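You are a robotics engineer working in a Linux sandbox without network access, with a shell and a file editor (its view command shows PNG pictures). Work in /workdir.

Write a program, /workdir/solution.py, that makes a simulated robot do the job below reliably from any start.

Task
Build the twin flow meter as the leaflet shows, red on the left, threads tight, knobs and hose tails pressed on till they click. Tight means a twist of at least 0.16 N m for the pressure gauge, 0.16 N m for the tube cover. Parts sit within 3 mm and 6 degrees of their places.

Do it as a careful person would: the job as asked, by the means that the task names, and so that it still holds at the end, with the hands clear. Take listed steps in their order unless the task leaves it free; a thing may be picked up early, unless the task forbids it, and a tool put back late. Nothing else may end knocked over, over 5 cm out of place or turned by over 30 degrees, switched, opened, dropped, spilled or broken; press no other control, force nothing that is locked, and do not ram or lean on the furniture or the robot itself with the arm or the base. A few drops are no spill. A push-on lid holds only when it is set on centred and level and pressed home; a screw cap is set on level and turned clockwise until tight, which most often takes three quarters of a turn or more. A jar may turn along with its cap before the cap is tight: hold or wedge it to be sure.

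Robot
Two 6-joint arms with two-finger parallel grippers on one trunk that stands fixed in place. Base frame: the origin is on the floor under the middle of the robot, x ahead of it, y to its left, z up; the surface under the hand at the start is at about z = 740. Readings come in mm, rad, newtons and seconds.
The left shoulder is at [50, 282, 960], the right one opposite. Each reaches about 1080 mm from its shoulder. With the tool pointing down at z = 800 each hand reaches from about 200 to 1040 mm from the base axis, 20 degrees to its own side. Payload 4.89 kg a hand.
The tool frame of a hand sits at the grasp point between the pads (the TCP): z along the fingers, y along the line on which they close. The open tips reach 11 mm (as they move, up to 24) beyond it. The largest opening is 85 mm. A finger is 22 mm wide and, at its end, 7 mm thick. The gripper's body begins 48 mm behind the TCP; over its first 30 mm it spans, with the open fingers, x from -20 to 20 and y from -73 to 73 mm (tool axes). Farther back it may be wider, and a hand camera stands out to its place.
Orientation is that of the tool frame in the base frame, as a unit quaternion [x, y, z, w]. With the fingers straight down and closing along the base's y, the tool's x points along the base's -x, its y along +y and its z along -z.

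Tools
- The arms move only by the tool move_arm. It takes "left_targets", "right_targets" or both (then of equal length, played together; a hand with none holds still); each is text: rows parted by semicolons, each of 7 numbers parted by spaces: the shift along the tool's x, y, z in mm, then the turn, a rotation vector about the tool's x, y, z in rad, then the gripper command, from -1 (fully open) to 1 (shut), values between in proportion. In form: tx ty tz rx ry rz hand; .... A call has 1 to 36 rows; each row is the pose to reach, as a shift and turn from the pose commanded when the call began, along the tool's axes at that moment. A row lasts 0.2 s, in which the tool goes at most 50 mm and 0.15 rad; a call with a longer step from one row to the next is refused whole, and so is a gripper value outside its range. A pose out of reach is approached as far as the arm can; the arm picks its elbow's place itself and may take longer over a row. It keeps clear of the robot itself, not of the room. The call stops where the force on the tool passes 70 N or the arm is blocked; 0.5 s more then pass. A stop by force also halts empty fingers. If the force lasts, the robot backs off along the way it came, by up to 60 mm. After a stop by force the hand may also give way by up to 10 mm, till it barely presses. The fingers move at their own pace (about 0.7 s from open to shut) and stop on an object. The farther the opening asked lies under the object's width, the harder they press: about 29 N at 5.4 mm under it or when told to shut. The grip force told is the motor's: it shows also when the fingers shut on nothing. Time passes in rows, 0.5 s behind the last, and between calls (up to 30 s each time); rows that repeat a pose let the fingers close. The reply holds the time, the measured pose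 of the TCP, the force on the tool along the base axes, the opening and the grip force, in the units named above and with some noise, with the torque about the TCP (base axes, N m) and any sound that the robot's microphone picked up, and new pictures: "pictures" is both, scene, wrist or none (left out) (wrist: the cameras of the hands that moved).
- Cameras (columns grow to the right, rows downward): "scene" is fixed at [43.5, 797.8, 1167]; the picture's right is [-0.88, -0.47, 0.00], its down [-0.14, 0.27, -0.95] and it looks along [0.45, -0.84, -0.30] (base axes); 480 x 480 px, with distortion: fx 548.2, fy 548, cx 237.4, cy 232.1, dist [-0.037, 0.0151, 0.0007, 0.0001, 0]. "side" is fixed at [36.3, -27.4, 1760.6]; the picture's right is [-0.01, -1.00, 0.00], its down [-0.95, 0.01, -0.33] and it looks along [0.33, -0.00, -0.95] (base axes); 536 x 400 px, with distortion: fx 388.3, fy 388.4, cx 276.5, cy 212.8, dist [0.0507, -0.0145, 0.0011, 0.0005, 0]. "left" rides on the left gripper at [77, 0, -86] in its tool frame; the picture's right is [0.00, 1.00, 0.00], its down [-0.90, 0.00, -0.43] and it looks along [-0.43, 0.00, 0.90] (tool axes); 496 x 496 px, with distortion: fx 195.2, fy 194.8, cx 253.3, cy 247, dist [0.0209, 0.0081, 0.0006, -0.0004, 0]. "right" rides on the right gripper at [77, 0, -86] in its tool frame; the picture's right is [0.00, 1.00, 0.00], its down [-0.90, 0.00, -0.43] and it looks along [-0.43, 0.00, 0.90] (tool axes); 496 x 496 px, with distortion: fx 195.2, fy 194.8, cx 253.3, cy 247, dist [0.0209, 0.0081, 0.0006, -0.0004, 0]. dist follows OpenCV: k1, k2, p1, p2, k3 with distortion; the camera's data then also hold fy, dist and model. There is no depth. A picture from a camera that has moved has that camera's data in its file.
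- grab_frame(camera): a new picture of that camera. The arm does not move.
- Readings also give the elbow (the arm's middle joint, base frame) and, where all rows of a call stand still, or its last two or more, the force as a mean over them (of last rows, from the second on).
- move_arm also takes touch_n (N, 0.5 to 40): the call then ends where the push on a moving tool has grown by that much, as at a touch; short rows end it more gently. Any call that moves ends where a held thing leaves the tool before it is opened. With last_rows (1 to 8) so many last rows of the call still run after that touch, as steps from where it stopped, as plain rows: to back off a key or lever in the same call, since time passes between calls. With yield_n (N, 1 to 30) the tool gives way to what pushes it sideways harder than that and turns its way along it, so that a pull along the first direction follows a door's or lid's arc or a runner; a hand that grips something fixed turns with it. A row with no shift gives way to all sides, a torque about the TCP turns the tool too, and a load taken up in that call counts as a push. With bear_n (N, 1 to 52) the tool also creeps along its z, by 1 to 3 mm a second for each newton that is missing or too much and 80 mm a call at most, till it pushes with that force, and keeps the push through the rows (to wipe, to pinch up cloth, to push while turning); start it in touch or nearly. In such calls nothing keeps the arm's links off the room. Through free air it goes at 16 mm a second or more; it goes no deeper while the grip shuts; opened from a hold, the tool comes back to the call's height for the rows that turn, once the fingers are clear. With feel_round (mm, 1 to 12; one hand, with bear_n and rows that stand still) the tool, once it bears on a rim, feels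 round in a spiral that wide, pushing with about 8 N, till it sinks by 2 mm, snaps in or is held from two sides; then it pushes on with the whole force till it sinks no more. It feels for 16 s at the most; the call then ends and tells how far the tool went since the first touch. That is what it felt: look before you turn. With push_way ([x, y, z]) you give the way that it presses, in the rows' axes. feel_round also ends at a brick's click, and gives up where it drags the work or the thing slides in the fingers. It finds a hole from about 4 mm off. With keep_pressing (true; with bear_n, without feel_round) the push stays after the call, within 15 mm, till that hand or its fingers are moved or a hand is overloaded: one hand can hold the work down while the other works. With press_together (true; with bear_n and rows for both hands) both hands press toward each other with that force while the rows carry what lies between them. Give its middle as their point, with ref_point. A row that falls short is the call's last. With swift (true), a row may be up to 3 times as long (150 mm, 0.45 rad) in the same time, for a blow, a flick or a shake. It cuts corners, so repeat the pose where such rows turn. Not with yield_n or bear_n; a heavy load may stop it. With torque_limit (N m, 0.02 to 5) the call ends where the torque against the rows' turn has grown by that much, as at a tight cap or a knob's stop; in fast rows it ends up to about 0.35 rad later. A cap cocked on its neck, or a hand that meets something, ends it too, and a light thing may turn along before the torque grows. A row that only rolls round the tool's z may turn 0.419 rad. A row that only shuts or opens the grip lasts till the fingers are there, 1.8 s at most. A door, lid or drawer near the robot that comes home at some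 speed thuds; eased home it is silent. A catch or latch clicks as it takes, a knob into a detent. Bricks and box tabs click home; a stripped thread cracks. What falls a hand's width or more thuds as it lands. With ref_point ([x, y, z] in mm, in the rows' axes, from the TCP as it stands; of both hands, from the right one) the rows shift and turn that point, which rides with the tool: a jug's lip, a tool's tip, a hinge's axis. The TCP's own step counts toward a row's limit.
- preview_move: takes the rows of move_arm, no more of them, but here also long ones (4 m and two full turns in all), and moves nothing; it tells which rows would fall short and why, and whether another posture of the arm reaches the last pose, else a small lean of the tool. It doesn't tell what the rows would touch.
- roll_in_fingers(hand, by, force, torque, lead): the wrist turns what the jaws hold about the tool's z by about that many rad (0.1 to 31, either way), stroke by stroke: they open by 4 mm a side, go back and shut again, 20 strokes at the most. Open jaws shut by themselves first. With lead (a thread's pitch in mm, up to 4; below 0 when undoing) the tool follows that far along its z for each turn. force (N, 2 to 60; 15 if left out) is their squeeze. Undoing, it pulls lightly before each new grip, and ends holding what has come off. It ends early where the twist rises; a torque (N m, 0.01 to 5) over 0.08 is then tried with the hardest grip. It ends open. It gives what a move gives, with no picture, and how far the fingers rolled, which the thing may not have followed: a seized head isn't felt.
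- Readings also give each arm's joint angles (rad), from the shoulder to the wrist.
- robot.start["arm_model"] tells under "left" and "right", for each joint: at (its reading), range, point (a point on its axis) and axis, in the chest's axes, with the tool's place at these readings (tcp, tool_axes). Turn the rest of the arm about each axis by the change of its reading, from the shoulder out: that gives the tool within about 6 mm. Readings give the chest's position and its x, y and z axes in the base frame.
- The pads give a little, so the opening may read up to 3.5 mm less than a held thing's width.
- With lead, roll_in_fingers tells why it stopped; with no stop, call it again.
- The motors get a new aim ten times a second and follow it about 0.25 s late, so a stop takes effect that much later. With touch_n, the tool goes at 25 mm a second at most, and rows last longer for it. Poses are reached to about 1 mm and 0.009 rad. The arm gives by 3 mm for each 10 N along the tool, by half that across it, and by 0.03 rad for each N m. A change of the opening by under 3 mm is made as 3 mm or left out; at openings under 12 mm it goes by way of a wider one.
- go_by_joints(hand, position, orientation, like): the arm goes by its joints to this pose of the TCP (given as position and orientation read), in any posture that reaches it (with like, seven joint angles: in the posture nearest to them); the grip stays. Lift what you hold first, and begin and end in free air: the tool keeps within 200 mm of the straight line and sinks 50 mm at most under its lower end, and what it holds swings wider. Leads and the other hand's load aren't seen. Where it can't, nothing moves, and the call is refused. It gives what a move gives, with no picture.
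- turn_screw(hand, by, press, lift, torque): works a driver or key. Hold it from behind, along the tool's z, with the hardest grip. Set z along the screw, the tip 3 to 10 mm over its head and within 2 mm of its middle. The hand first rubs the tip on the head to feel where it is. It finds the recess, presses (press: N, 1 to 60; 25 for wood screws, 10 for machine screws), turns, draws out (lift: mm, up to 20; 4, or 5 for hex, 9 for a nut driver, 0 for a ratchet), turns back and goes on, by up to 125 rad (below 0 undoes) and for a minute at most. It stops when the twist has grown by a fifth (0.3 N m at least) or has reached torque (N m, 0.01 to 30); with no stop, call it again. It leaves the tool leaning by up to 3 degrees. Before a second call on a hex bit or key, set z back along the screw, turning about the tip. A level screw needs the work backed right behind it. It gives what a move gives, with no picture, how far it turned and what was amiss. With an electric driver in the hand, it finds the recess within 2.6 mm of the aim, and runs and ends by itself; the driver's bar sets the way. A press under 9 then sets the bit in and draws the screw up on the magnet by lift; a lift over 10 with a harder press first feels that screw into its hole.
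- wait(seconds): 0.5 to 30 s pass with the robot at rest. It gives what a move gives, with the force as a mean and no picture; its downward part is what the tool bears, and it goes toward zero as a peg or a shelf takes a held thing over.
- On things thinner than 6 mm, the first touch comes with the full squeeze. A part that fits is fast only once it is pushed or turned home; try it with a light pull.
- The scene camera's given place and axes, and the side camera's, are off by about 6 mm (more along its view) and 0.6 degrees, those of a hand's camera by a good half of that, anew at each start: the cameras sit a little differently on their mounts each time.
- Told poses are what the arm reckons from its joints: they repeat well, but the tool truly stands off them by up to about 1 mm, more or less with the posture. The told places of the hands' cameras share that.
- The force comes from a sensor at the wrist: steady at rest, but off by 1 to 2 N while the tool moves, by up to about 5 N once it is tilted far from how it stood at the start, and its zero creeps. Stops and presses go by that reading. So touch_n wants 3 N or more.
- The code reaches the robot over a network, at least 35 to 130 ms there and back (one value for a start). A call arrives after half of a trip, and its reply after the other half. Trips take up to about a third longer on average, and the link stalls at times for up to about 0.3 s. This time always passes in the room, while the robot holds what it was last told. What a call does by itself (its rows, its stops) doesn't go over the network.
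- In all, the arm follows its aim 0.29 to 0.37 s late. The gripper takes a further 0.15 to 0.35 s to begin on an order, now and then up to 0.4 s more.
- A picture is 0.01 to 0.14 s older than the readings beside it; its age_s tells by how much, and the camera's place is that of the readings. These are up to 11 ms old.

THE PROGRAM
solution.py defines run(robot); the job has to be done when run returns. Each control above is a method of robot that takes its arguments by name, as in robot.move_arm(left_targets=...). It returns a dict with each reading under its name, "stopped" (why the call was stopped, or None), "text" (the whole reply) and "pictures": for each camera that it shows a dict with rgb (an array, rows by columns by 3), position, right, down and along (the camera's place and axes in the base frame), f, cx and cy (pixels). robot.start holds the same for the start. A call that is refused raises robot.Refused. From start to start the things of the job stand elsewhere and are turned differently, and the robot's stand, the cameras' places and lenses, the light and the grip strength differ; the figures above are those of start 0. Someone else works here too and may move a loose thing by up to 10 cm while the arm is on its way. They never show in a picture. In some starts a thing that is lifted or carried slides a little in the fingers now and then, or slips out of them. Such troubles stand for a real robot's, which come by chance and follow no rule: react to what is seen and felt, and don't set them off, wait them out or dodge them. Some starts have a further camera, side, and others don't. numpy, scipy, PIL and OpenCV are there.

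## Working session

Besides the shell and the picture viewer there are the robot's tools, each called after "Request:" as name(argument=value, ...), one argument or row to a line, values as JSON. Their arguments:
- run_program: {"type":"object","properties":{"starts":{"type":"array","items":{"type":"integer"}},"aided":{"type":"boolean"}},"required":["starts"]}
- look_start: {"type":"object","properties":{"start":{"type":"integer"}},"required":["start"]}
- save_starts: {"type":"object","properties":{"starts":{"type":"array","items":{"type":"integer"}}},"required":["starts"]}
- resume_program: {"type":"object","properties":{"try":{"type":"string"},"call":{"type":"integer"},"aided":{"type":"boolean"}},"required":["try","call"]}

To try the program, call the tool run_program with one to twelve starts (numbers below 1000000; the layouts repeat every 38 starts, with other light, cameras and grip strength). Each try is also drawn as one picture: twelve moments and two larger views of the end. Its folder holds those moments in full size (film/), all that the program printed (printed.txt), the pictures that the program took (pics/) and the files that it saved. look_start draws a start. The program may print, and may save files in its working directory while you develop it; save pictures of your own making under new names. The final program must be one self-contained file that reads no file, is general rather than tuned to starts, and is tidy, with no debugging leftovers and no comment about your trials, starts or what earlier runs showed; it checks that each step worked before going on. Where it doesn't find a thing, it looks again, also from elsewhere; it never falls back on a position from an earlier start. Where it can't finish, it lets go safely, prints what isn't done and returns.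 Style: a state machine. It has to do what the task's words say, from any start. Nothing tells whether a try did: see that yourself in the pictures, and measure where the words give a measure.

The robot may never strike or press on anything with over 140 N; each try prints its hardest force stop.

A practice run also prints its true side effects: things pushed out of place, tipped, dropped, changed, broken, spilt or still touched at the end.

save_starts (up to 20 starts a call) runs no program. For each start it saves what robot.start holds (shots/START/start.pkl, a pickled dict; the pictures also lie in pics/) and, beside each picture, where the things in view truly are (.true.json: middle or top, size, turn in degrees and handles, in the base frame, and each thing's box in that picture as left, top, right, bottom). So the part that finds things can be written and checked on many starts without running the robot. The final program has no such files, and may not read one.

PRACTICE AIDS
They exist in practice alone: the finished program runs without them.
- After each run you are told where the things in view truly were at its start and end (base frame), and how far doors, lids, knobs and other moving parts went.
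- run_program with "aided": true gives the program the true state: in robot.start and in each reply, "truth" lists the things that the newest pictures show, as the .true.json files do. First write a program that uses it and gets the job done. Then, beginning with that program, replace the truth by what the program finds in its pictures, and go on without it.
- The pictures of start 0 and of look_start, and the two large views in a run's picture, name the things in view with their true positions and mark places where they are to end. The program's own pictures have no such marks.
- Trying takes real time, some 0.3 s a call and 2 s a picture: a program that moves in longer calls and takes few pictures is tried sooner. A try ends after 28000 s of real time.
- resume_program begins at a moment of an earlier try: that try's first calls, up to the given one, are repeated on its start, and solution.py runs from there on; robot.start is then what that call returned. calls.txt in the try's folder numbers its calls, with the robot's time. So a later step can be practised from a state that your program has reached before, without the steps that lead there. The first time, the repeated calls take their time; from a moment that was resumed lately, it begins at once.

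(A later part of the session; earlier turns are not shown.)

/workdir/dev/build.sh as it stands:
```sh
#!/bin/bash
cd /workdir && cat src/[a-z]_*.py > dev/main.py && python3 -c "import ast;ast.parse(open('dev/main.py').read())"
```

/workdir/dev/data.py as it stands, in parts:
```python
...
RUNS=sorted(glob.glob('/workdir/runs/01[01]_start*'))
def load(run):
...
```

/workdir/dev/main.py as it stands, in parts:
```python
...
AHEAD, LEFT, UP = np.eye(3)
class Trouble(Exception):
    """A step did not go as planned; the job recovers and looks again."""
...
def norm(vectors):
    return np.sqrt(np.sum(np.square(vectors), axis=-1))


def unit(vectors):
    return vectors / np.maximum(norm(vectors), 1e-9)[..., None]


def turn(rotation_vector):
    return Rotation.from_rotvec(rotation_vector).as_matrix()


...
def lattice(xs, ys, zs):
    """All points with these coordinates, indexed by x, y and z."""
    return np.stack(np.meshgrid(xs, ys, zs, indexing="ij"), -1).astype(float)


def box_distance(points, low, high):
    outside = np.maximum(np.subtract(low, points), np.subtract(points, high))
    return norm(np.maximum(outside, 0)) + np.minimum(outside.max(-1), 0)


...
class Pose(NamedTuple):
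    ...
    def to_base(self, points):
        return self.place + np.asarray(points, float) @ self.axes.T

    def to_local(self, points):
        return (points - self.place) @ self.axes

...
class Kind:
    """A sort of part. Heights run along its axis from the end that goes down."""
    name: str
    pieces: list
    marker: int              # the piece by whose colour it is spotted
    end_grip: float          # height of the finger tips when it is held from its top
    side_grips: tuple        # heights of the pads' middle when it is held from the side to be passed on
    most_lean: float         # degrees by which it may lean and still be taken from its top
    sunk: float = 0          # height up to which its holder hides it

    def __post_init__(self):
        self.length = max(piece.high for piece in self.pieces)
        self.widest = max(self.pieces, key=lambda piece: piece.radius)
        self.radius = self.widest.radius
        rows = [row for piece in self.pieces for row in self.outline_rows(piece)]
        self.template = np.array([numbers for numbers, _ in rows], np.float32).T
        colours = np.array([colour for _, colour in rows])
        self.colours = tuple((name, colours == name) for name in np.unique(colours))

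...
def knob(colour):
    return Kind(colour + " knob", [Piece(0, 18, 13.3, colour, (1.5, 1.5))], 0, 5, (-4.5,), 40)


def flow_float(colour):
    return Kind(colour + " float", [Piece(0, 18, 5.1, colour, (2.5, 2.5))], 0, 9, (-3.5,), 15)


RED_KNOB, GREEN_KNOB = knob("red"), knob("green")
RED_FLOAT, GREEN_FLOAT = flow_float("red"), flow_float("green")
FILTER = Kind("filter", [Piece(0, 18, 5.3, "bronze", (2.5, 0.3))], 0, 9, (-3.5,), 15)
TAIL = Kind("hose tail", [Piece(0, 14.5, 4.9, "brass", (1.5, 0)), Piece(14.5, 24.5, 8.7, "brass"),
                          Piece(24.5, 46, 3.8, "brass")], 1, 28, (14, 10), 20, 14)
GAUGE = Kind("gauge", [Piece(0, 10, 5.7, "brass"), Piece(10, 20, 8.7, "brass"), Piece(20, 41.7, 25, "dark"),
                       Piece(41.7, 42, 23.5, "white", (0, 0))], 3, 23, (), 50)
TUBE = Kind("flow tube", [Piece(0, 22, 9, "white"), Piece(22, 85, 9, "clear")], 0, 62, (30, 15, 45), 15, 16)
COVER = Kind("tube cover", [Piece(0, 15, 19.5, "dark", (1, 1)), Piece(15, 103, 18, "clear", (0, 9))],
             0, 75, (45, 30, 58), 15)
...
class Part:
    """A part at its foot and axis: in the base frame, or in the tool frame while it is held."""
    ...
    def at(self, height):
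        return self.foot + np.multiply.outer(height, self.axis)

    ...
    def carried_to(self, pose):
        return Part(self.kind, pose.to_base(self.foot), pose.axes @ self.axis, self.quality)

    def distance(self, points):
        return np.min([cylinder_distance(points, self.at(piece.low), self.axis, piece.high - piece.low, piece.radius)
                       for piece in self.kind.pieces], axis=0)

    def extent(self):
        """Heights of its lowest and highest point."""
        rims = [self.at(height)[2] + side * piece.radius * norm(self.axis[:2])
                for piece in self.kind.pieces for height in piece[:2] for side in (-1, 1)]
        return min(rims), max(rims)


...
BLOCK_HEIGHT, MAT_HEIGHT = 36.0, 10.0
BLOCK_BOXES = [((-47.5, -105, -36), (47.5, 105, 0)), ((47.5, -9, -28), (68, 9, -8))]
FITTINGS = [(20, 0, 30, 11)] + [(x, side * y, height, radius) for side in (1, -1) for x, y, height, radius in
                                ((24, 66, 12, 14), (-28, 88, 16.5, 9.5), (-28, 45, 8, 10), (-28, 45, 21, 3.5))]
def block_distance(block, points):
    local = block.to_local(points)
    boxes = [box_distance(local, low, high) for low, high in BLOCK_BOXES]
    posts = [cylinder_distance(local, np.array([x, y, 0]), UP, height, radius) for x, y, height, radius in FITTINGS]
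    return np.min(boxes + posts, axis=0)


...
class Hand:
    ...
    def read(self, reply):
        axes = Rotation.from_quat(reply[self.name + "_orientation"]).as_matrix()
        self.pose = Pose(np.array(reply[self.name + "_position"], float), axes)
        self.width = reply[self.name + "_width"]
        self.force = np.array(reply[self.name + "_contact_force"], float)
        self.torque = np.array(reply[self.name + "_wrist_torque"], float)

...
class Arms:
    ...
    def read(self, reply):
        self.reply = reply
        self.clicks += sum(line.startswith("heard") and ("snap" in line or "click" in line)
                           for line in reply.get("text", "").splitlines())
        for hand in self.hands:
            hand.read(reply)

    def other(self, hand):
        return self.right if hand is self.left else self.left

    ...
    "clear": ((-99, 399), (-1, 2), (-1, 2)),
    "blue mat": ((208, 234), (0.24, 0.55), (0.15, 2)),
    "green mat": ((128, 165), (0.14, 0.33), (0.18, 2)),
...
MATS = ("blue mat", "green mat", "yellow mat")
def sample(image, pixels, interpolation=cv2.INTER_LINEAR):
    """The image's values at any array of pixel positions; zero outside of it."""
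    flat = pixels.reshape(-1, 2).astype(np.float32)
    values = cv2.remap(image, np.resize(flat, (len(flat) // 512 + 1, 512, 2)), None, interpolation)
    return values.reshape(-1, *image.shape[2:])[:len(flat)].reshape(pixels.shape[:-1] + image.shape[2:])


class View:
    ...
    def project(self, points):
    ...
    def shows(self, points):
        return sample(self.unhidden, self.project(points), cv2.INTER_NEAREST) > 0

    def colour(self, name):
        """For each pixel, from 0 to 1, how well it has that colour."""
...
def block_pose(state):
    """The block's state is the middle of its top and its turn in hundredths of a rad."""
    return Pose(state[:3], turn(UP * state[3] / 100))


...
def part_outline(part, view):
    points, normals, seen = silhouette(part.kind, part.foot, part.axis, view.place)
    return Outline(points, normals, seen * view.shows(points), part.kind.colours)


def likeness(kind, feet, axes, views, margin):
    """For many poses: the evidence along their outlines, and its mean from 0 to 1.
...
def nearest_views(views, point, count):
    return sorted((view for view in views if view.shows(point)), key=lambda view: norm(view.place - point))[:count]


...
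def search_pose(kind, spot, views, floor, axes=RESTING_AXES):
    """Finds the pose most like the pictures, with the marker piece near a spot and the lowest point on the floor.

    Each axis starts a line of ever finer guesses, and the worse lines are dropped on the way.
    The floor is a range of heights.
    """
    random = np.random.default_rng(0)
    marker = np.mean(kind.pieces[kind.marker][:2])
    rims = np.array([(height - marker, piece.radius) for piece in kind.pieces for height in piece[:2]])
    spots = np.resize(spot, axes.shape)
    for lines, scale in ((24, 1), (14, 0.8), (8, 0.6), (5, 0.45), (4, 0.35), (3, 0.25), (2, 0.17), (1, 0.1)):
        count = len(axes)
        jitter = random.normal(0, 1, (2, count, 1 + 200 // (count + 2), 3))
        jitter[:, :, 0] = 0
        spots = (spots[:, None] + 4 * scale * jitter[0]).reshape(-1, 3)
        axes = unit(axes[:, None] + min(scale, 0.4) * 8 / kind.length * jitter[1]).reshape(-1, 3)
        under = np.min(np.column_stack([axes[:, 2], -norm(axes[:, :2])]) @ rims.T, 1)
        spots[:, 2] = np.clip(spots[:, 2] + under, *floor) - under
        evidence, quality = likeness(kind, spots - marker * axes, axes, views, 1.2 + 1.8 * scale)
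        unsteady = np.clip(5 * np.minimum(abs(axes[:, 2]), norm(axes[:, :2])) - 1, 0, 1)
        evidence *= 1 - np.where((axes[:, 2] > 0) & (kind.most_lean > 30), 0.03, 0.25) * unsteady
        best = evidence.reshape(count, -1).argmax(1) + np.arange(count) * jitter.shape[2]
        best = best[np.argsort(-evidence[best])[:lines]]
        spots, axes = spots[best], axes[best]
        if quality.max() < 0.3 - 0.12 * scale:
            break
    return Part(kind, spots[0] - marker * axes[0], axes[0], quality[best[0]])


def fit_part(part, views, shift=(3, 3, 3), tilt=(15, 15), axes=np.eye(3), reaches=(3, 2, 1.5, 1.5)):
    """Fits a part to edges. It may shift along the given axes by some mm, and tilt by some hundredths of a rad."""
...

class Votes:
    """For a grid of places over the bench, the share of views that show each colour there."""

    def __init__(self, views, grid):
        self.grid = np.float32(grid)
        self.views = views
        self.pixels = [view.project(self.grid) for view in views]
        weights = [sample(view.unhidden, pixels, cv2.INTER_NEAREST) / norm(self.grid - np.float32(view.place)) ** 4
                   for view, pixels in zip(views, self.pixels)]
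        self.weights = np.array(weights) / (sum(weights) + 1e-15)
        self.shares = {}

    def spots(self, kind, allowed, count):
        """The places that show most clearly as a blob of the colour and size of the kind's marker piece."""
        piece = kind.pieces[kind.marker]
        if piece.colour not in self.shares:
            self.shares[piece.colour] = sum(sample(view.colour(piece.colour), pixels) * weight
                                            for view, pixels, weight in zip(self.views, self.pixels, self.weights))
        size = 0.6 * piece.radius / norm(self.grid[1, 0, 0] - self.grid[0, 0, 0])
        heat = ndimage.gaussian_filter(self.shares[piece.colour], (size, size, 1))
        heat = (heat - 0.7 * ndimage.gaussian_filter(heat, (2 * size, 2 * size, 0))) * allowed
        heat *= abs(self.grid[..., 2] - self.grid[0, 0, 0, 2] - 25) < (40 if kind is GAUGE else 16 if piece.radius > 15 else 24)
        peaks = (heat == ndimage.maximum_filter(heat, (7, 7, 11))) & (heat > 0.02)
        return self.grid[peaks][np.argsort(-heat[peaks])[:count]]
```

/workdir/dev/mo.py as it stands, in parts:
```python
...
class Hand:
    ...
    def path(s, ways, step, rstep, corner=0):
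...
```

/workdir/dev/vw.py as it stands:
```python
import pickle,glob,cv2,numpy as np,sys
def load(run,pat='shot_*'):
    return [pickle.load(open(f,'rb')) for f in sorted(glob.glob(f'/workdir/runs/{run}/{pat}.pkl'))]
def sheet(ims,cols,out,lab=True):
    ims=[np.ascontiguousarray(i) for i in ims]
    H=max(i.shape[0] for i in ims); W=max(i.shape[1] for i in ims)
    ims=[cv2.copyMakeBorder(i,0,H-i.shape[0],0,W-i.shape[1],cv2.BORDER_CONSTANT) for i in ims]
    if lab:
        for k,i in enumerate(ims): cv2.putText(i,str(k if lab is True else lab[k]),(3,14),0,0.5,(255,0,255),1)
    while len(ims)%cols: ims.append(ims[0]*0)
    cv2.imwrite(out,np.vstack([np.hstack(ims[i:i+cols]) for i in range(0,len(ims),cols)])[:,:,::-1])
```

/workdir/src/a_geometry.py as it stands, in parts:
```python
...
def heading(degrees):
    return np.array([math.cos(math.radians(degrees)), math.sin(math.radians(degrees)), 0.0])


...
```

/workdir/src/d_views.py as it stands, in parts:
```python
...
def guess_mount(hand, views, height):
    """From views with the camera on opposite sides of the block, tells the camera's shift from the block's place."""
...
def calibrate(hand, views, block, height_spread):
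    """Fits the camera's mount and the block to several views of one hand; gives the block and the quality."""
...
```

```bash
cd /workdir; cat > src/f_bench.py <<'EOF'
# --------------------------------------------------------------------------
# The bench
# --------------------------------------------------------------------------

# The bench's frame has its origin in the middle of the blue mat's top, with x away from the robot.
TABLE_BOX = ((-160, -900, -60), (330, 900, -MAT_HEIGHT))
MAT_BOXES = [((-125, low, -MAT_HEIGHT), (125, high, 0)) for low, high in ((-205, 205), (230, 700), (-700, -230))]
HOLDERS = [(85, 0, 16, 9)] + [(x, side * y, 16, radius) for side in (1, -1)
                              for x, y, radius in ((20, 143, 8.5), (88, 110, 12.5), (80, 175, 13))]
LEAFLET_FOOT, LEAFLET_NORMAL = np.array([135.5, 0, -MAT_HEIGHT]), unit(np.array([-265.0, 0, 193]))
TALLEST_NEIGHBOUR = 105.0
ROBOT_PLATE = ((-300, -600, 0), (155, 600, 830))


def find_mat(views, block):
    """The bench's frame, from the blue mat as the nearest views show it."""
    grid = np.float32(block.place + lattice(np.arange(-250, 350), np.arange(-400, 400), [-BLOCK_HEIGHT])[:, :, 0])
    blue = np.uint8(Votes(views, grid, nearness=8).share("blue mat") > 0.6)
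    contours, _ = cv2.findContours(cv2.morphologyEx(blue, cv2.MORPH_OPEN, np.ones((9, 9))),
                                   cv2.RETR_EXTERNAL, cv2.CHAIN_APPROX_SIMPLE)
    for (column, row), size, degrees in map(cv2.minAreaRect, contours):
        if norm(np.sort(size) - (249, 409)) < 15:
            return Pose(grid[0, 0] + (row, column, 0), turn(-UP * math.radians((degrees + 45) % 90 - 45)))
    raise Trouble("the blue mat is not to be seen")


class Bench:
    """What stands where: block, mats, holders, the neighbours' things, and the loose and the mounted parts."""

    def __init__(self, block, mat):
        self.block, self.mat = block, mat
        self.loose, self.mounted = [], []
        self.cells = mat.to_base(lattice(np.arange(-123, 124, 3), np.arange(-468, 469, 3), [0])[:, :, 0])
        self.clutter = np.zeros(self.cells.shape[:2], np.float32)

    def parts(self):
        return self.loose + [part.carried_to(self.block) for part in self.mounted]

    def transit_floor(self):
        """The height above which hands and loads pass over everything."""
        return 20 + max([self.mat.place[2] + TALLEST_NEIGHBOUR] + [part.extent()[1] for part in self.parts()])

    def support(self, points):
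        """The height of the table, mat or block under each point."""
        heights = self.mat.place[2] - MAT_HEIGHT
        for pose, boxes in ((self.mat, MAT_BOXES), (self.block, BLOCK_BOXES[:1])):
            local = pose.to_local(points)[..., :2]
            for low, high in boxes:
                heights = np.where(np.all((local > low[:2]) & (local < high[:2]), -1), pose.place[2] + high[2], heights)
        return heights

    def floor_range(self, spot, kind):
        """The heights between which the lowest point of a part at this spot can lie."""
        offsets = np.linspace(-1, 1, 7) * (kind.length / 2 + 3)
        heights = self.support(spot + lattice(offsets, offsets, [0]))
        heights = heights[heights <= max(spot[2], heights.min())]
        return heights.min() - 1, heights.max() + 5

    def solids(self, near=None):
        """Distance functions of all that is in the way, or of what is close to a point."""
        def in_frame(pose, distance, *shape):
            return lambda points: distance(pose.to_local(points), *shape)

        solids = [partial(box_distance, low=ROBOT_PLATE[0], high=ROBOT_PLATE[1])]
        solids += [in_frame(self.mat, lambda local: (local - LEAFLET_FOOT) @ LEAFLET_NORMAL)]
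        for pose, boxes, posts in ((self.mat, [TABLE_BOX] + MAT_BOXES, HOLDERS), (self.block, BLOCK_BOXES, FITTINGS)):
            solids += [in_frame(pose, box_distance, *box) for box in boxes]
            solids += [in_frame(pose, cylinder_distance, np.array([x, y, 0]), UP, height, radius)
                       for x, y, height, radius in posts]
        solids += [part.distance for part in self.parts()]
        return [solid for solid in solids if near is None or solid(near) < 190]

    def intrusion(self, points):
        """How deep the points dip, all told, into what seems to stand on the neighbouring mats."""
        local = self.mat.to_local(points)
        heights = sample(self.clutter, ((local - self.mat.to_local(self.cells[0, 0])) / 3)[..., 1::-1])
        return np.sum(np.clip(heights - local[..., 2], 0, 15) * (heights > 0))

    def bare_pixels(self, view):
        """Where a view shows the smooth, plain colour of a neighbouring mat."""
        image = np.log(cv2.GaussianBlur(view.image, (0, 0), 1.0) + 15)
        tint = image - image.mean(2, keepdims=True)
        cells = self.cells[::3, ::3]
        pixels = view.project(cells[view.shows(cells)])
        plain = np.zeros(image.shape[:2], bool)
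        for name in MATS if len(pixels) else ():
            examples = sample(tint, pixels)[sample(view.colour(name), pixels) > 0.3]
            if len(examples) > 10:
                plain |= norm(tint - np.median(examples, 0)) < 0.13
        smooth = norm(cv2.morphologyEx(image, cv2.MORPH_GRADIENT, np.ones((3, 3)))) < 0.14
        return np.float32(plain & smooth & (view.image.max(2) > 45))

    def map_clutter(self, views):
        """Estimates heights on the neighbouring mats: a place is free if bare mat is seen through it."""
        beside = abs(self.mat.to_local(self.cells)[..., 1]) > 233
        levels = np.arange(2, TALLEST_NEIGHBOUR, 4)
        grid = np.float32(self.cells[beside][:, None] + np.outer(levels, UP))
        free, weight, count = np.zeros((3, *grid.shape[:2]))
        for view in views:
            eye, pixels = np.float32(view.place), view.project(grid)
            behind = self.mat.to_local(eye + (grid - eye) * (eye[2] - self.mat.place[2]) / (eye - grid)[..., 2:])
            on_mat = (abs(behind[..., 0]) < 122) & (abs(abs(behind[..., 1]) - 217.5) > 16)
            seen = on_mat * sample(view.unhidden, pixels, cv2.INTER_NEAREST) / norm(grid - eye) ** 2
            free += seen * sample(self.bare_pixels(view), pixels)
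            weight += seen
            count += seen > 0
        gain = np.cumsum((0.45 * np.exp(-levels / 60) - free / (weight + 1e-12)) * np.minimum(count / 3, 1) - 0.03, 1)
        heights = np.zeros_like(self.clutter)
        heights[beside] = (levels[gain.argmax(1)] + 2) * (gain.max(1) > 0.3)
        for part in self.loose:
            heights[np.min([part.distance(self.cells + UP * level) for level in (0, 10, 20)], 0) < 9] = 0
        heights = cv2.morphologyEx(heights, cv2.MORPH_CLOSE, np.ones((5, 5)))
        self.clutter = cv2.GaussianBlur(cv2.dilate(heights, np.ones((5, 5))), (0, 0), 1.0)

    def unlikelihood(self, part):
        """Parts are seldom far from their own mat, or on the block, and never in the leaflet or in thin air."""
        x, y, _ = self.mat.to_local(part.middle)
        if not -165 < x < 126 or min(other(part.middle) for other in self.taken()) < 1:
            return math.inf
        return 0.0012 * max(abs(y) - 215, 0) + 0.15 * (part.extent()[0] > self.block.place[2] - 10)

    def taken(self):
        """Distance functions of what could be mistaken for a loose part."""
        def patches(points):
            return box_distance(self.block.to_local(points), (-46, -26, 0), (-12, 26, 30))

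        return [partial(block_distance, self.block), patches] + [part.distance for part in self.parts()]

    def find_parts(self, views, wanted):
        """Looks for a part of each wanted kind, the large ones first."""
        grid = self.mat.to_base(lattice(np.arange(-168, 130, 3), np.arange(-399, 400, 3), np.arange(-7, 54, 3)))
        votes, rise = Votes(views, grid), grid[..., 2] - self.support(grid)
        self.loose = []
        for kind in sorted(dict.fromkeys(wanted), key=lambda kind: -kind.radius):
            allowed = (rise > 1) & (rise < kind.marker_height + kind.radius + 15)
            spots = (spot for spot in votes.spots(kind, allowed) if min(other(spot) for other in self.taken()) > 2)
            found = []
            for spot in itertools.islice(spots, 24 if kind.radius > 15 else 12):
                near = nearest_views(views, spot, 6)
                if len(near) > 1:
                    part = search_pose(kind, spot, near, self.floor_range(spot, kind))
                    found += [fit_part(part, near)] if part.quality > 0.8 * kind.least_quality else []
            for _ in range(wanted.count(kind)):
                best = max(found, key=lambda part: part.quality - self.unlikelihood(part), default=None)
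                if best and best.quality - self.unlikelihood(best) > kind.least_quality:
                    self.loose.append(best)


EOF
python3 - <<'EOF'
def sub(path, old, new):
    s=open(path).read(); assert s.count(old)==1,(path,old,s.count(old)); open(path,'w').write(s.replace(old,new))
s=open('/workdir/src/e_parts.py').read()
s=s[:s.index('class Votes:')]+'''class Votes:
    """For a grid of places over the bench, the share of views that show a colour there; near views count most."""

    def __init__(self, views, grid, nearness=4):
        self.views, self.grid = views, np.float32(grid)
        self.pixels = [view.project(self.grid) for view in views]
        weights = [sample(view.unhidden, pixels, cv2.INTER_NEAREST)
                   * (200 / norm(self.grid - np.float32(view.place))) ** nearness
                   for view, pixels in zip(views, self.pixels)]
        self.weights = np.array(weights) / (sum(weights) + 1e-6)

    def share(self, colour):
        return sum(sample(view.colour(colour), pixels) * weight
                   for view, pixels, weight in zip(self.views, self.pixels, self.weights))

    def spots(self, kind, allowed):
        """The places that show as a blob of the colour and size of the kind's marker piece, the clearest first."""
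        piece = kind.pieces[kind.marker]
        size = 0.6 * piece.radius / norm(self.grid[1, 0, 0] - self.grid[0, 0, 0])
        heat = ndimage.gaussian_filter(self.share(piece.colour), (size, size, 1))
        heat = (heat - 0.7 * ndimage.gaussian_filter(heat, (2 * size, 2 * size, 0))) * allowed
        peaks = (heat == ndimage.maximum_filter(heat, (7, 7, 11))) & (heat > 0.02)
        return self.grid[peaks][np.argsort(-heat[peaks])]


'''
open('/workdir/src/e_parts.py','w').write(s)
sub('src/e_parts.py','    marker = np.mean(kind.pieces[kind.marker][:2])\n','    marker = kind.marker_height\n')
sub('src/b_kit.py','''    end_grip: float ''','''    least_quality: float     # how like the pictures it must be to count as found
    end_grip: float ''')
sub('src/b_kit.py','''        self.radius = self.widest.radius
''','''        self.radius = self.widest.radius
        self.marker_height = np.mean(self.pieces[self.marker][:2])
''')
sub('src/b_kit.py','0, 5, (-4.5,), 40)','0, 0.45, 5, (-4.5,), 40)')
sub('src/b_kit.py','(2.5, 2.5))], 0, 9,','(2.5, 2.5))], 0, 0.3, 9,')
sub('src/b_kit.py','(2.5, 0.3))], 0, 9,','(2.5, 0.3))], 0, 0.4, 9,')
sub('src/b_kit.py','], 1, 28,','], 1, 0.4, 28,')
sub('src/b_kit.py','], 3, 23,','], 3, 0.35, 23,')
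sub('src/b_kit.py','], 0, 62,','], 0, 0.4, 62,')
sub('src/b_kit.py','             0, 75,','             0, 0.2, 75,')
EOF
bash dev/build.sh
cat > dev/t_find.py <<'EOF'
import sys,time; sys.path.insert(0,'/workdir/dev')
from data import *; from main import *
import main
from vw import sheet
K={'pressure gauge':GAUGE,'tube cover':COVER,'red valve knob':RED_KNOB,'green valve knob':GREEN_KNOB,'flow tube':TUBE,'hose tail':TAIL,'sintered filter':FILTER,'red float':RED_FLOAT,'green float':GREEN_FLOAT}
ALL=[RED_KNOB,GREEN_KNOB,TAIL,TAIL,FILTER,GAUGE,TUBE,TUBE,RED_FLOAT,GREEN_FLOAT,COVER,COVER]
def crop(p,v,size=160,dots=True):
    o=part_outline(p,v); px=v.project(o.points); c=(px.min(0)+px.max(0))/2; w=max(np.ptp(px,axis=0).max()*0.75,14); k=size/(2*w)
    A=np.array([[k,0,size/2-k*c[0]],[0,k,size/2-k*c[1]]]); im=cv2.warpAffine(np.clip(v.image,0,255).astype(np.uint8),A,(size,size),flags=cv2.INTER_CUBIC)
    for q,wt in zip(px,o.weights):
        if wt>0 and dots: cv2.circle(im,tuple(np.round(A@[*q,1]).astype(int)),1,(255,0,255),-1)
    return im
def run(r):
    d=load(r); O=d['trueO']; V=d['views']('survey','roll'); t0=time.process_time()
    block=block_pose(np.array([*O,0])); B=Bench(block,find_mat(V,block))
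    cands=[]; un=B.unlikelihood
    def spy(p):
        u=un(p); p.score=p.quality-u
        if all(p is not c for c in cands): cands.append(p)
        return u
    B.unlikelihood=spy; B.find_parts(V,ALL); del B.unlikelihood; t1=time.process_time(); B.map_clutter(V); t2=time.process_time()
    pickle.dump((B.block,B.mat,[(p.kind.name,p.foot,p.axis,p.quality) for p in B.loose],B.clutter),open('/tmp/bench_%d.pkl'%d['start'],'wb'))
    out=[]; ims=[]; lab=[]; rows=[]
    for name,kind in K.items():
        T=[t for t in d['parts'] if t['name']==name]; good=[]
        for t in T:
            c=np.array(t['centre']); near=[p for p in B.loose if p.kind is kind and norm(p.middle-c)<14]
            if near: p=near[0]; e=norm(p.middle-c); dl=abs(p.lean-t['tilt']); good.append((p.quality,e,dl))
            else: good.append((0,99,99)); out.append(name+' MISS')
            if near and (e>4.5 or dl>12): out.append('%s q%.2f e%.1f l%.0f'%(name,p.quality,e,dl)); ims.append(crop(p,nearest_views(V,p.middle,1)[0])); lab.append('%d %.2f'%(d['start'],p.quality))
        bad=sorted([p for p in cands if p.kind is kind and all(norm(p.middle-t['centre'])>=14 for t in T)],key=lambda p:-p.score); bq=max(bad[0].score,0) if bad else 0
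        if bad and bq>min(g[0] for g in good)-0.1: out.append('%s %.2f x%.2f%s l%.0f'%(name,min(g[0] for g in good),bq,(bad[0].middle-O).round().astype(int).tolist(),bad[0].lean)); ims.append(crop(bad[0],nearest_views(V,bad[0].middle,1)[0])); lab.append('%d x%.2f'%(d['start'],bq))
        rows+=[(kind.name,*g,bq) for g in good]
    return d['start'],(round(t1-t0),round(t2-t1)),out,ims,lab,rows
if __name__=='__main__':
    from multiprocessing import Pool
    cv2.setNumThreads(1)
    R=Pool(2).map(run,sys.argv[1:] or RUNS,1)
    for r in R: print(*r[:2],' | '.join(r[2]))
    rows=sum((r[5] for r in R),[])
    for k in K.values():
        a=np.array([r[1:] for r in rows if r[0]==k.name]); print('%-12s q min %.2f med %.2f e med %.1f lean med %.1f false max %.2f med %.2f'%(k.name,a[:,0].min(),np.median(a[:,0]),np.median(a[:,1]),np.median(a[:,2]),a[:,3].max(),np.median(a[:,3])))
    ims=sum((r[3] for r in R),[])[:60]
    if ims: sheet(ims,8,'/tmp/a.png',sum((r[4] for r in R),[]))
EOF
export OMP_NUM_THREADS=1 OPENBLAS_NUM_THREADS=1; time python3 dev/t_find.py
```

```text
31 (11, 1) 
32 (10, 1) tube cover q0.45 e8.5 l1
5 (10, 1) 
6 (10, 1) 
152 (10, 1) tube cover MISS | tube cover 0.00 x0.26[-76, -9, -11] l88 | hose tail 0.57 x0.49[-34, 317, -6] l16
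153 (10, 1) 
154 (10, 1) flow tube MISS | flow tube 0.00 x0.34[-96, -265, -15] l80
155 (10, 1) 
156 (10, 1) 
160 (10, 1) green valve knob q0.94 e1.6 l17
161 (9, 1) tube cover q0.45 e8.5 l4 | red valve knob q0.66 e5.7 l2 | green valve knob q0.68 e3.4 l50 | flow tube q0.60 e5.9 l0 | hose tail MISS | hose tail 0.00 x0.49[-35, 320, -15] l8 | sintered filter q0.76 e6.3 l7 | red float q0.55 e6.6 l7
162 (10, 1) red float q0.93 e0.9 l13
163 (10, 1) 
164 (10, 1) green valve knob q0.74 e3.1 l18
166 (10, 1) 
167 (10, 1) 
gauge        q min 0.49 med 0.74 e med 1.7 lean med 3.5 false max 0.29 med 0.27
tube cover   q min 0.00 med 0.50 e med 1.4 lean med 0.9 false max 0.33 med 0.26
red knob     q min 0.66 med 0.94 e med 1.4 lean med 2.8 false max 0.00 med 0.00
green knob   q min 0.63 med 0.92 e med 1.4 lean med 3.9 false max 0.00 med 0.00
flow tube    q min 0.00 med 0.70 e med 1.2 lean med 0.4 false max 0.50 med 0.41
hose tail    q min 0.00 med 0.73 e med 1.2 lean med 1.8 false max 0.54 med 0.49
filter       q min 0.61 med 0.76 e med 1.3 lean med 3.0 false max 0.24 med 0.00
red float    q min 0.45 med 0.86 e med 1.6 lean med 3.7 false max 0.12 med 0.00
green float  q min 0.49 med 0.86 e med 1.1 lean med 3.1 false max 0.08 med 0.00
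real	1m33.661s
user	3m1.781s
sys	0m2.177s
```

```bash
cd /workdir; export OMP_NUM_THREADS=1 OPENBLAS_NUM_THREADS=1; cat > /tmp/f.py <<'EOF'
import sys; sys.path.insert(0,'/workdir/dev')
from t_find import *
d=load('161'); h=d['hands']['right']; h.mount=np.zeros(6)
V=[v for v in d['views']('over','survey','roll') if v.hand is h]
b=guess_mount(h,[v for v in V if v.tag=='roll'],786); b,q=calibrate(h,V,b,10); b[2]=d['block']['right'][2]; b,q=calibrate(h,V,b,.01)
raw=pickle.load(open(d['run']+'/data.pkl','rb')); raw['mount']['right']=h.mount; raw['block']['right']=b; pickle.dump(raw,open(d['run']+'/data.pkl','wb'))
ims=[]
for r,name in (('152','tube cover'),('154','flow tube'),('32','tube cover')):
    d=load(r); O=d['trueO']; V=d['views']('survey','roll'); kind=K[name]
    bl,mat,parts,_=pickle.load(open('/tmp/bench_%s.pkl'%r,'rb')); B=Bench(bl,mat)
    grid = mat.to_base(lattice(np.arange(-168, 130, 3), np.arange(-399, 400, 3), np.arange(-7, 54, 3))); rise=grid[...,2]-B.support(grid)
    S=Votes(V,grid).spots(kind,(rise > 1) & (rise < kind.marker_height + kind.radius + 15))
    print(r,[(n,(f-O).round().tolist(),a.round(2).tolist(),round(q,2)) for n,f,a,q in parts if n==kind.name])
    for t in d['parts']:
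        if t['name']!=name: continue
        c=np.array(t['centre']); print(' true',c-O,t['tilt'],t['yaw'],[(i,(s-O).round().tolist()) for i,s in enumerate(S) if norm((s-c)[:2])<(55 if t['tilt'] else 25)][:5])
        p=Part(kind,c-UP*kind.length/2,UP) if not t['tilt'] else Part(kind,c-heading(t['yaw'])*51,heading(t['yaw']))
        if (r,round(c[0]-O[0]))!=('152',120): ims+=[crop(p,v,200,False) for v in nearest_views(V,c,6)[::2]]
sheet(ims,6,'/tmp/a.png')
EOF
python3 /tmp/f.py
```

```text
152 [('tube cover', [120.0, 176.0, -36.0], [-0.0, -0.0, 1.0], np.float64(0.48)), ('tube cover', [-127.0, -15.0, -13.0], [0.99, 0.12, 0.04], np.float64(0.26))]
 true [120. 175.  15.] 0 -90.0 [(12, [121.0, 169.0, -34.0])]
 true [-85. -18. -18.] 90 26.0 [(1, [-129.0, -16.0, -7.0]), (44, [-48.0, -53.0, -25.0])]
154 [('flow tube', [129.0, 110.0, -35.0], [-0.0, -0.0, 1.0], np.float64(0.57))]
 true [128. 110.   6.] 0 -90.0 [(16, [128.0, 112.0, -16.0])]
 true [ 128. -110.    6.] 0 -90.0 [(26, [128.0, -110.0, -16.0])]
32 [('tube cover', [159.0, -172.0, -14.0], [-0.57, -0.82, -0.08], np.float64(0.71)), ('tube cover', [-134.0, 212.0, -16.0], [1.0, 0.03, 0.01], np.float64(0.45))]
 true [-85. 218. -23.] 89 -90.0 [(3, [-129.0, 198.0, -7.0])]
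 true [ 130. -214.  -17.] 91 -127.0 [(0, [168.0, -176.0, -19.0]), (34, [90.0, -216.0, -28.0])]
```

View /tmp/a.png

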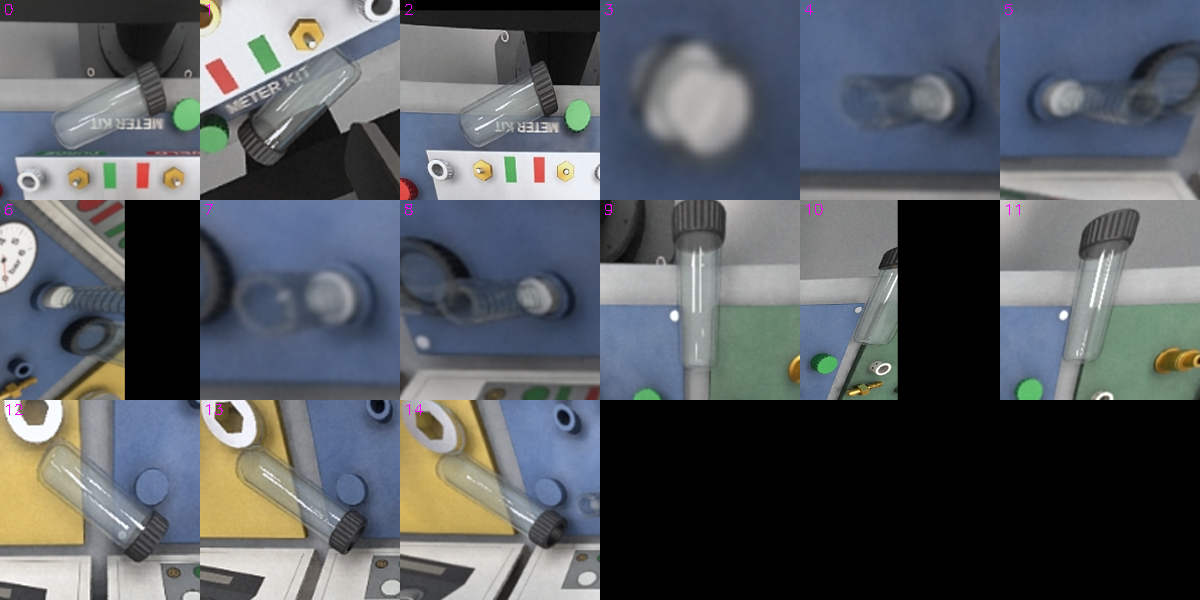

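```bash
cd /workdir; cat > dev/ed.py <<'EOF'
def sub(path, old, new):
    path='/workdir/src/'+path if not path.startswith('/') else path
    s=open(path).read(); assert s.count(old)==1,(path,old,s.count(old)); open(path,'w').write(s.replace(old,new))
def between(path, a, b, new):
    "replace from a up to (not including) b; b None = to the end"
    path='/workdir/src/'+path if not path.startswith('/') else path
    s=open(path).read(); assert s.count(a)==1,(path,a,s.count(a)); i=s.index(a); j=s.index(b,i+1) if b else len(s)
    open(path,'w').write(s[:i]+new+s[j:])
EOF
python3 - <<'EOF'
import sys; sys.path.insert(0,'/workdir/dev')
from ed import *
between('f_bench.py','HOLDERS = ','LEAFLET_FOOT,','''HOLDERS = {kind: [(x, y, 16, radius) for y in ys] for kind, x, ys, radius in (
    (GAUGE, 85, [0], 9), (TAIL, 20, [143, -143], 8.5), (TUBE, 88, [110, -110], 12.5), (COVER, 80, [175, -175], 13))}
''')
sub('f_bench.py','''        for pose, boxes, posts in ((self.mat, [TABLE_BOX] + MAT_BOXES, HOLDERS), (self.block, BLOCK_BOXES, FITTINGS)):
''','''        for pose, boxes, posts in ((self.mat, [TABLE_BOX] + MAT_BOXES, sum(HOLDERS.values(), [])),
                                   (self.block, BLOCK_BOXES, FITTINGS)):
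''')
between('f_bench.py','    def unlikelihood',None,'''    def taken(self, point):
        """Whether the point lies in the block, over its coloured patches, or in a part that is known."""
        return (block_distance(self.block, point) < 2 or any(part.distance(point) < 1 for part in self.parts())
                or box_distance(self.block.to_local(point), (-46, -26, 0), (-12, 26, 30)) < 0)

    def credit(self, part):
        """By how much a sighting passes; parts are seldom far from their mat or on the block."""
        x, y, _ = self.mat.to_local(part.middle)
        if not -165 < x < 126 or self.taken(part.middle):
            return -1
        on_block = part.extent()[0] > self.block.place[2] - 10
        return part.quality - part.kind.least_quality - 0.0012 * max(abs(y) - 215, 0) - 0.15 * on_block

    def convincing(self, sightings):
        """The sightings that pass, the best first, and none twice."""
        kept = []
        for part in sorted(sightings, key=self.credit, reverse=True):
            if self.credit(part) > 0 and all(other.distance(part.at(part.kind.marker_height)) > 1
                                             and other.distance(part.middle) > 1 for other in kept):
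                kept.append(part)
        return kept

    def find_parts(self, views, wanted):
        """Looks for a part of each wanted kind, the large ones first; it looks on while one is in doubt."""
        grid = self.mat.to_base(lattice(np.arange(-168, 130, 3), np.arange(-399, 400, 3), np.arange(-7, 54, 3)))
        votes, rise = Votes(views, grid), grid[..., 2] - self.support(grid)
        self.loose = []
        for kind in sorted(dict.fromkeys(wanted), key=lambda kind: -kind.radius):
            in_holders = [self.mat.to_base((x, y, kind.marker_height + 1)) for x, y, _, _ in HOLDERS.get(kind, ())]
            blobs = votes.spots(kind, (rise > 1) & (rise < kind.marker_height + kind.radius + 15))
            count, sightings = wanted.count(kind), []
            for index, spot in enumerate(itertools.chain(in_holders, itertools.islice(blobs, 150))):
                if index > 14 and sum(self.credit(part) > 0.17 for part in sightings) >= count:
                    break
                near = nearest_views(views, spot, 6)
                if len(near) > 1 and not self.taken(spot):
                    part = search_pose(kind, spot, near, self.floor_range(spot, kind))
                    if part.quality > 0.8 * kind.least_quality:
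                        sightings = self.convincing(sightings + [fit_part(part, near)])
            self.loose += sightings[:count]


''')
between('e_parts.py','        peaks = (heat ==',None,'''        flat = heat.max(2)
        while flat.max() > 0.02:
            row, column = map(int, np.unravel_index(flat.argmax(), flat.shape))
            yield self.grid[row, column, heat[row, column].argmax()]
            cv2.circle(flat, (column, row), round(3 + size), 0, -1)


''')
sub('/workdir/dev/t_find.py','un=B.unlikelihood','un=B.credit')
sub('/workdir/dev/t_find.py','u=un(p); p.score=p.quality-u','u=un(p); p.score=u+p.kind.least_quality')
sub('/workdir/dev/t_find.py','B.unlikelihood=spy; B.find_parts(V,ALL); del B.unlikelihood','B.credit=spy; B.find_parts(V,ALL); del B.credit')
EOF
bash dev/build.sh; export OMP_NUM_THREADS=1 OPENBLAS_NUM_THREADS=1; time python3 dev/t_find.py
```

```text
31 (11, 1) 
32 (11, 1) tube cover q0.45 e8.5 l1
5 (10, 1) 
6 (11, 1) 
152 (17, 1) hose tail 0.58 x0.50[-21, -260, -15] l5
153 (10, 1) 
154 (24, 1) flow tube MISS | flow tube 0.00 x0.55[43, -96, 26] l14
155 (10, 1) 
156 (10, 1) 
160 (11, 1) green valve knob q0.94 e1.6 l17
161 (11, 1) hose tail 0.57 x0.47[-35, 316, -9] l12 | sintered filter q0.88 e1.8 l13
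162 (10, 1) red float q0.93 e0.9 l13
163 (10, 1) 
164 (9, 1) 
166 (10, 1) 
167 (10, 1) 
gauge        q min 0.69 med 0.75 e med 1.7 lean med 3.4 false max 0.36 med 0.21
tube cover   q min 0.39 med 0.54 e med 1.2 lean med 0.8 false max 0.33 med 0.26
red knob     q min 0.90 med 0.95 e med 1.3 lean med 3.9 false max 0.50 med 0.00
green knob   q min 0.63 med 0.93 e med 1.2 lean med 3.9 false max 0.00 med 0.00
flow tube    q min 0.00 med 0.71 e med 1.3 lean med 0.4 false max 0.55 med 0.42
hose tail    q min 0.57 med 0.73 e med 1.1 lean med 1.5 false max 0.54 med 0.49
filter       q min 0.61 med 0.76 e med 1.5 lean med 4.0 false max 0.37 med 0.00
red float    q min 0.49 med 0.86 e med 1.5 lean med 4.1 false max 0.32 med 0.00
green float  q min 0.64 med 0.91 e med 1.1 lean med 2.4 false max 0.36 med 0.00
real	1m49.829s
user	3m26.835s
sys	0m1.808s
```

```bash
cd /workdir; export OMP_NUM_THREADS=1 OPENBLAS_NUM_THREADS=1; cat > /tmp/f.py <<'EOF'
import sys; sys.path.insert(0,'/workdir/dev')
from t_find import *
ims=[]
for r in ('154','153','31'):
  d=load(r); O=d['trueO']; V=d['views']('survey','roll')
  for y in (110,-110):
    p=Part(TUBE,O+[128,y,-36],UP); vs=nearest_views(V,p.at(12),6)
    q=search_pose(TUBE,p.at(12),vs,(749,755)); f=fit_part(p,vs)
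    print(r,y,'true q %.2f'%likeness(TUBE,p.foot[None],p.axis[None],vs,1.4)[1][0],'fit',(f.foot-O).round(),round(f.quality,2),'search',(q.foot-O).round(),q.axis.round(2),round(q.quality,2),[round(likeness(TUBE,p.foot[None],p.axis[None],[v],1.4)[1][0],2) for v in vs])
    if r=='154': ims+=[crop(p,v,200) for v in vs]
sheet(ims,6,'/tmp/a.png')
EOF
python3 /tmp/f.py | sed 's/np.float64//g'
```

```text
154 110 true q 0.58 fit [129. 110. -35.] 0.57 search [127. 110. -36.] [ 0.04 -0.01  1.  ] 0.59 [(0.46), (0.63), (0.35), (0.21), (0.67), (0.58)]
154 -110 true q 0.52 fit [ 128. -110.  -35.] 0.53 search [ 126. -108.  -35.] [ 0.04 -0.01  1.  ] 0.59 [(0.16), (0.62), (0.55), (0.37), (0.24), (0.42)]
153 110 true q 0.68 fit [128. 110. -36.] 0.69 search [128. 110. -36.] [0.02 0.   1.  ] 0.74 [(0.15), (0.6), (0.44), (0.55), (0.62), (0.66)]
153 -110 true q 0.73 fit [ 129. -110.  -35.] 0.74 search [ 127. -109.  -36.] [ 0.03 -0.02  1.  ] 0.76 [(0.13), (0.62), (0.64), (0.57), (0.57), (0.66)]
31 110 true q 0.70 fit [128. 110. -36.] 0.7 search [127. 109. -34.] [0.03 0.   1.  ] 0.75 [(0.45), (0.57), (0.42), (0.66), (0.62), (0.68)]
31 -110 true q 0.69 fit [ 129. -109.  -36.] 0.7 search [ 128. -110.  -34.] [0.01 0.02 1.  ] 0.72 [(0.14), (0.62), (0.45), (0.51), (0.64), (0.7)]
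```

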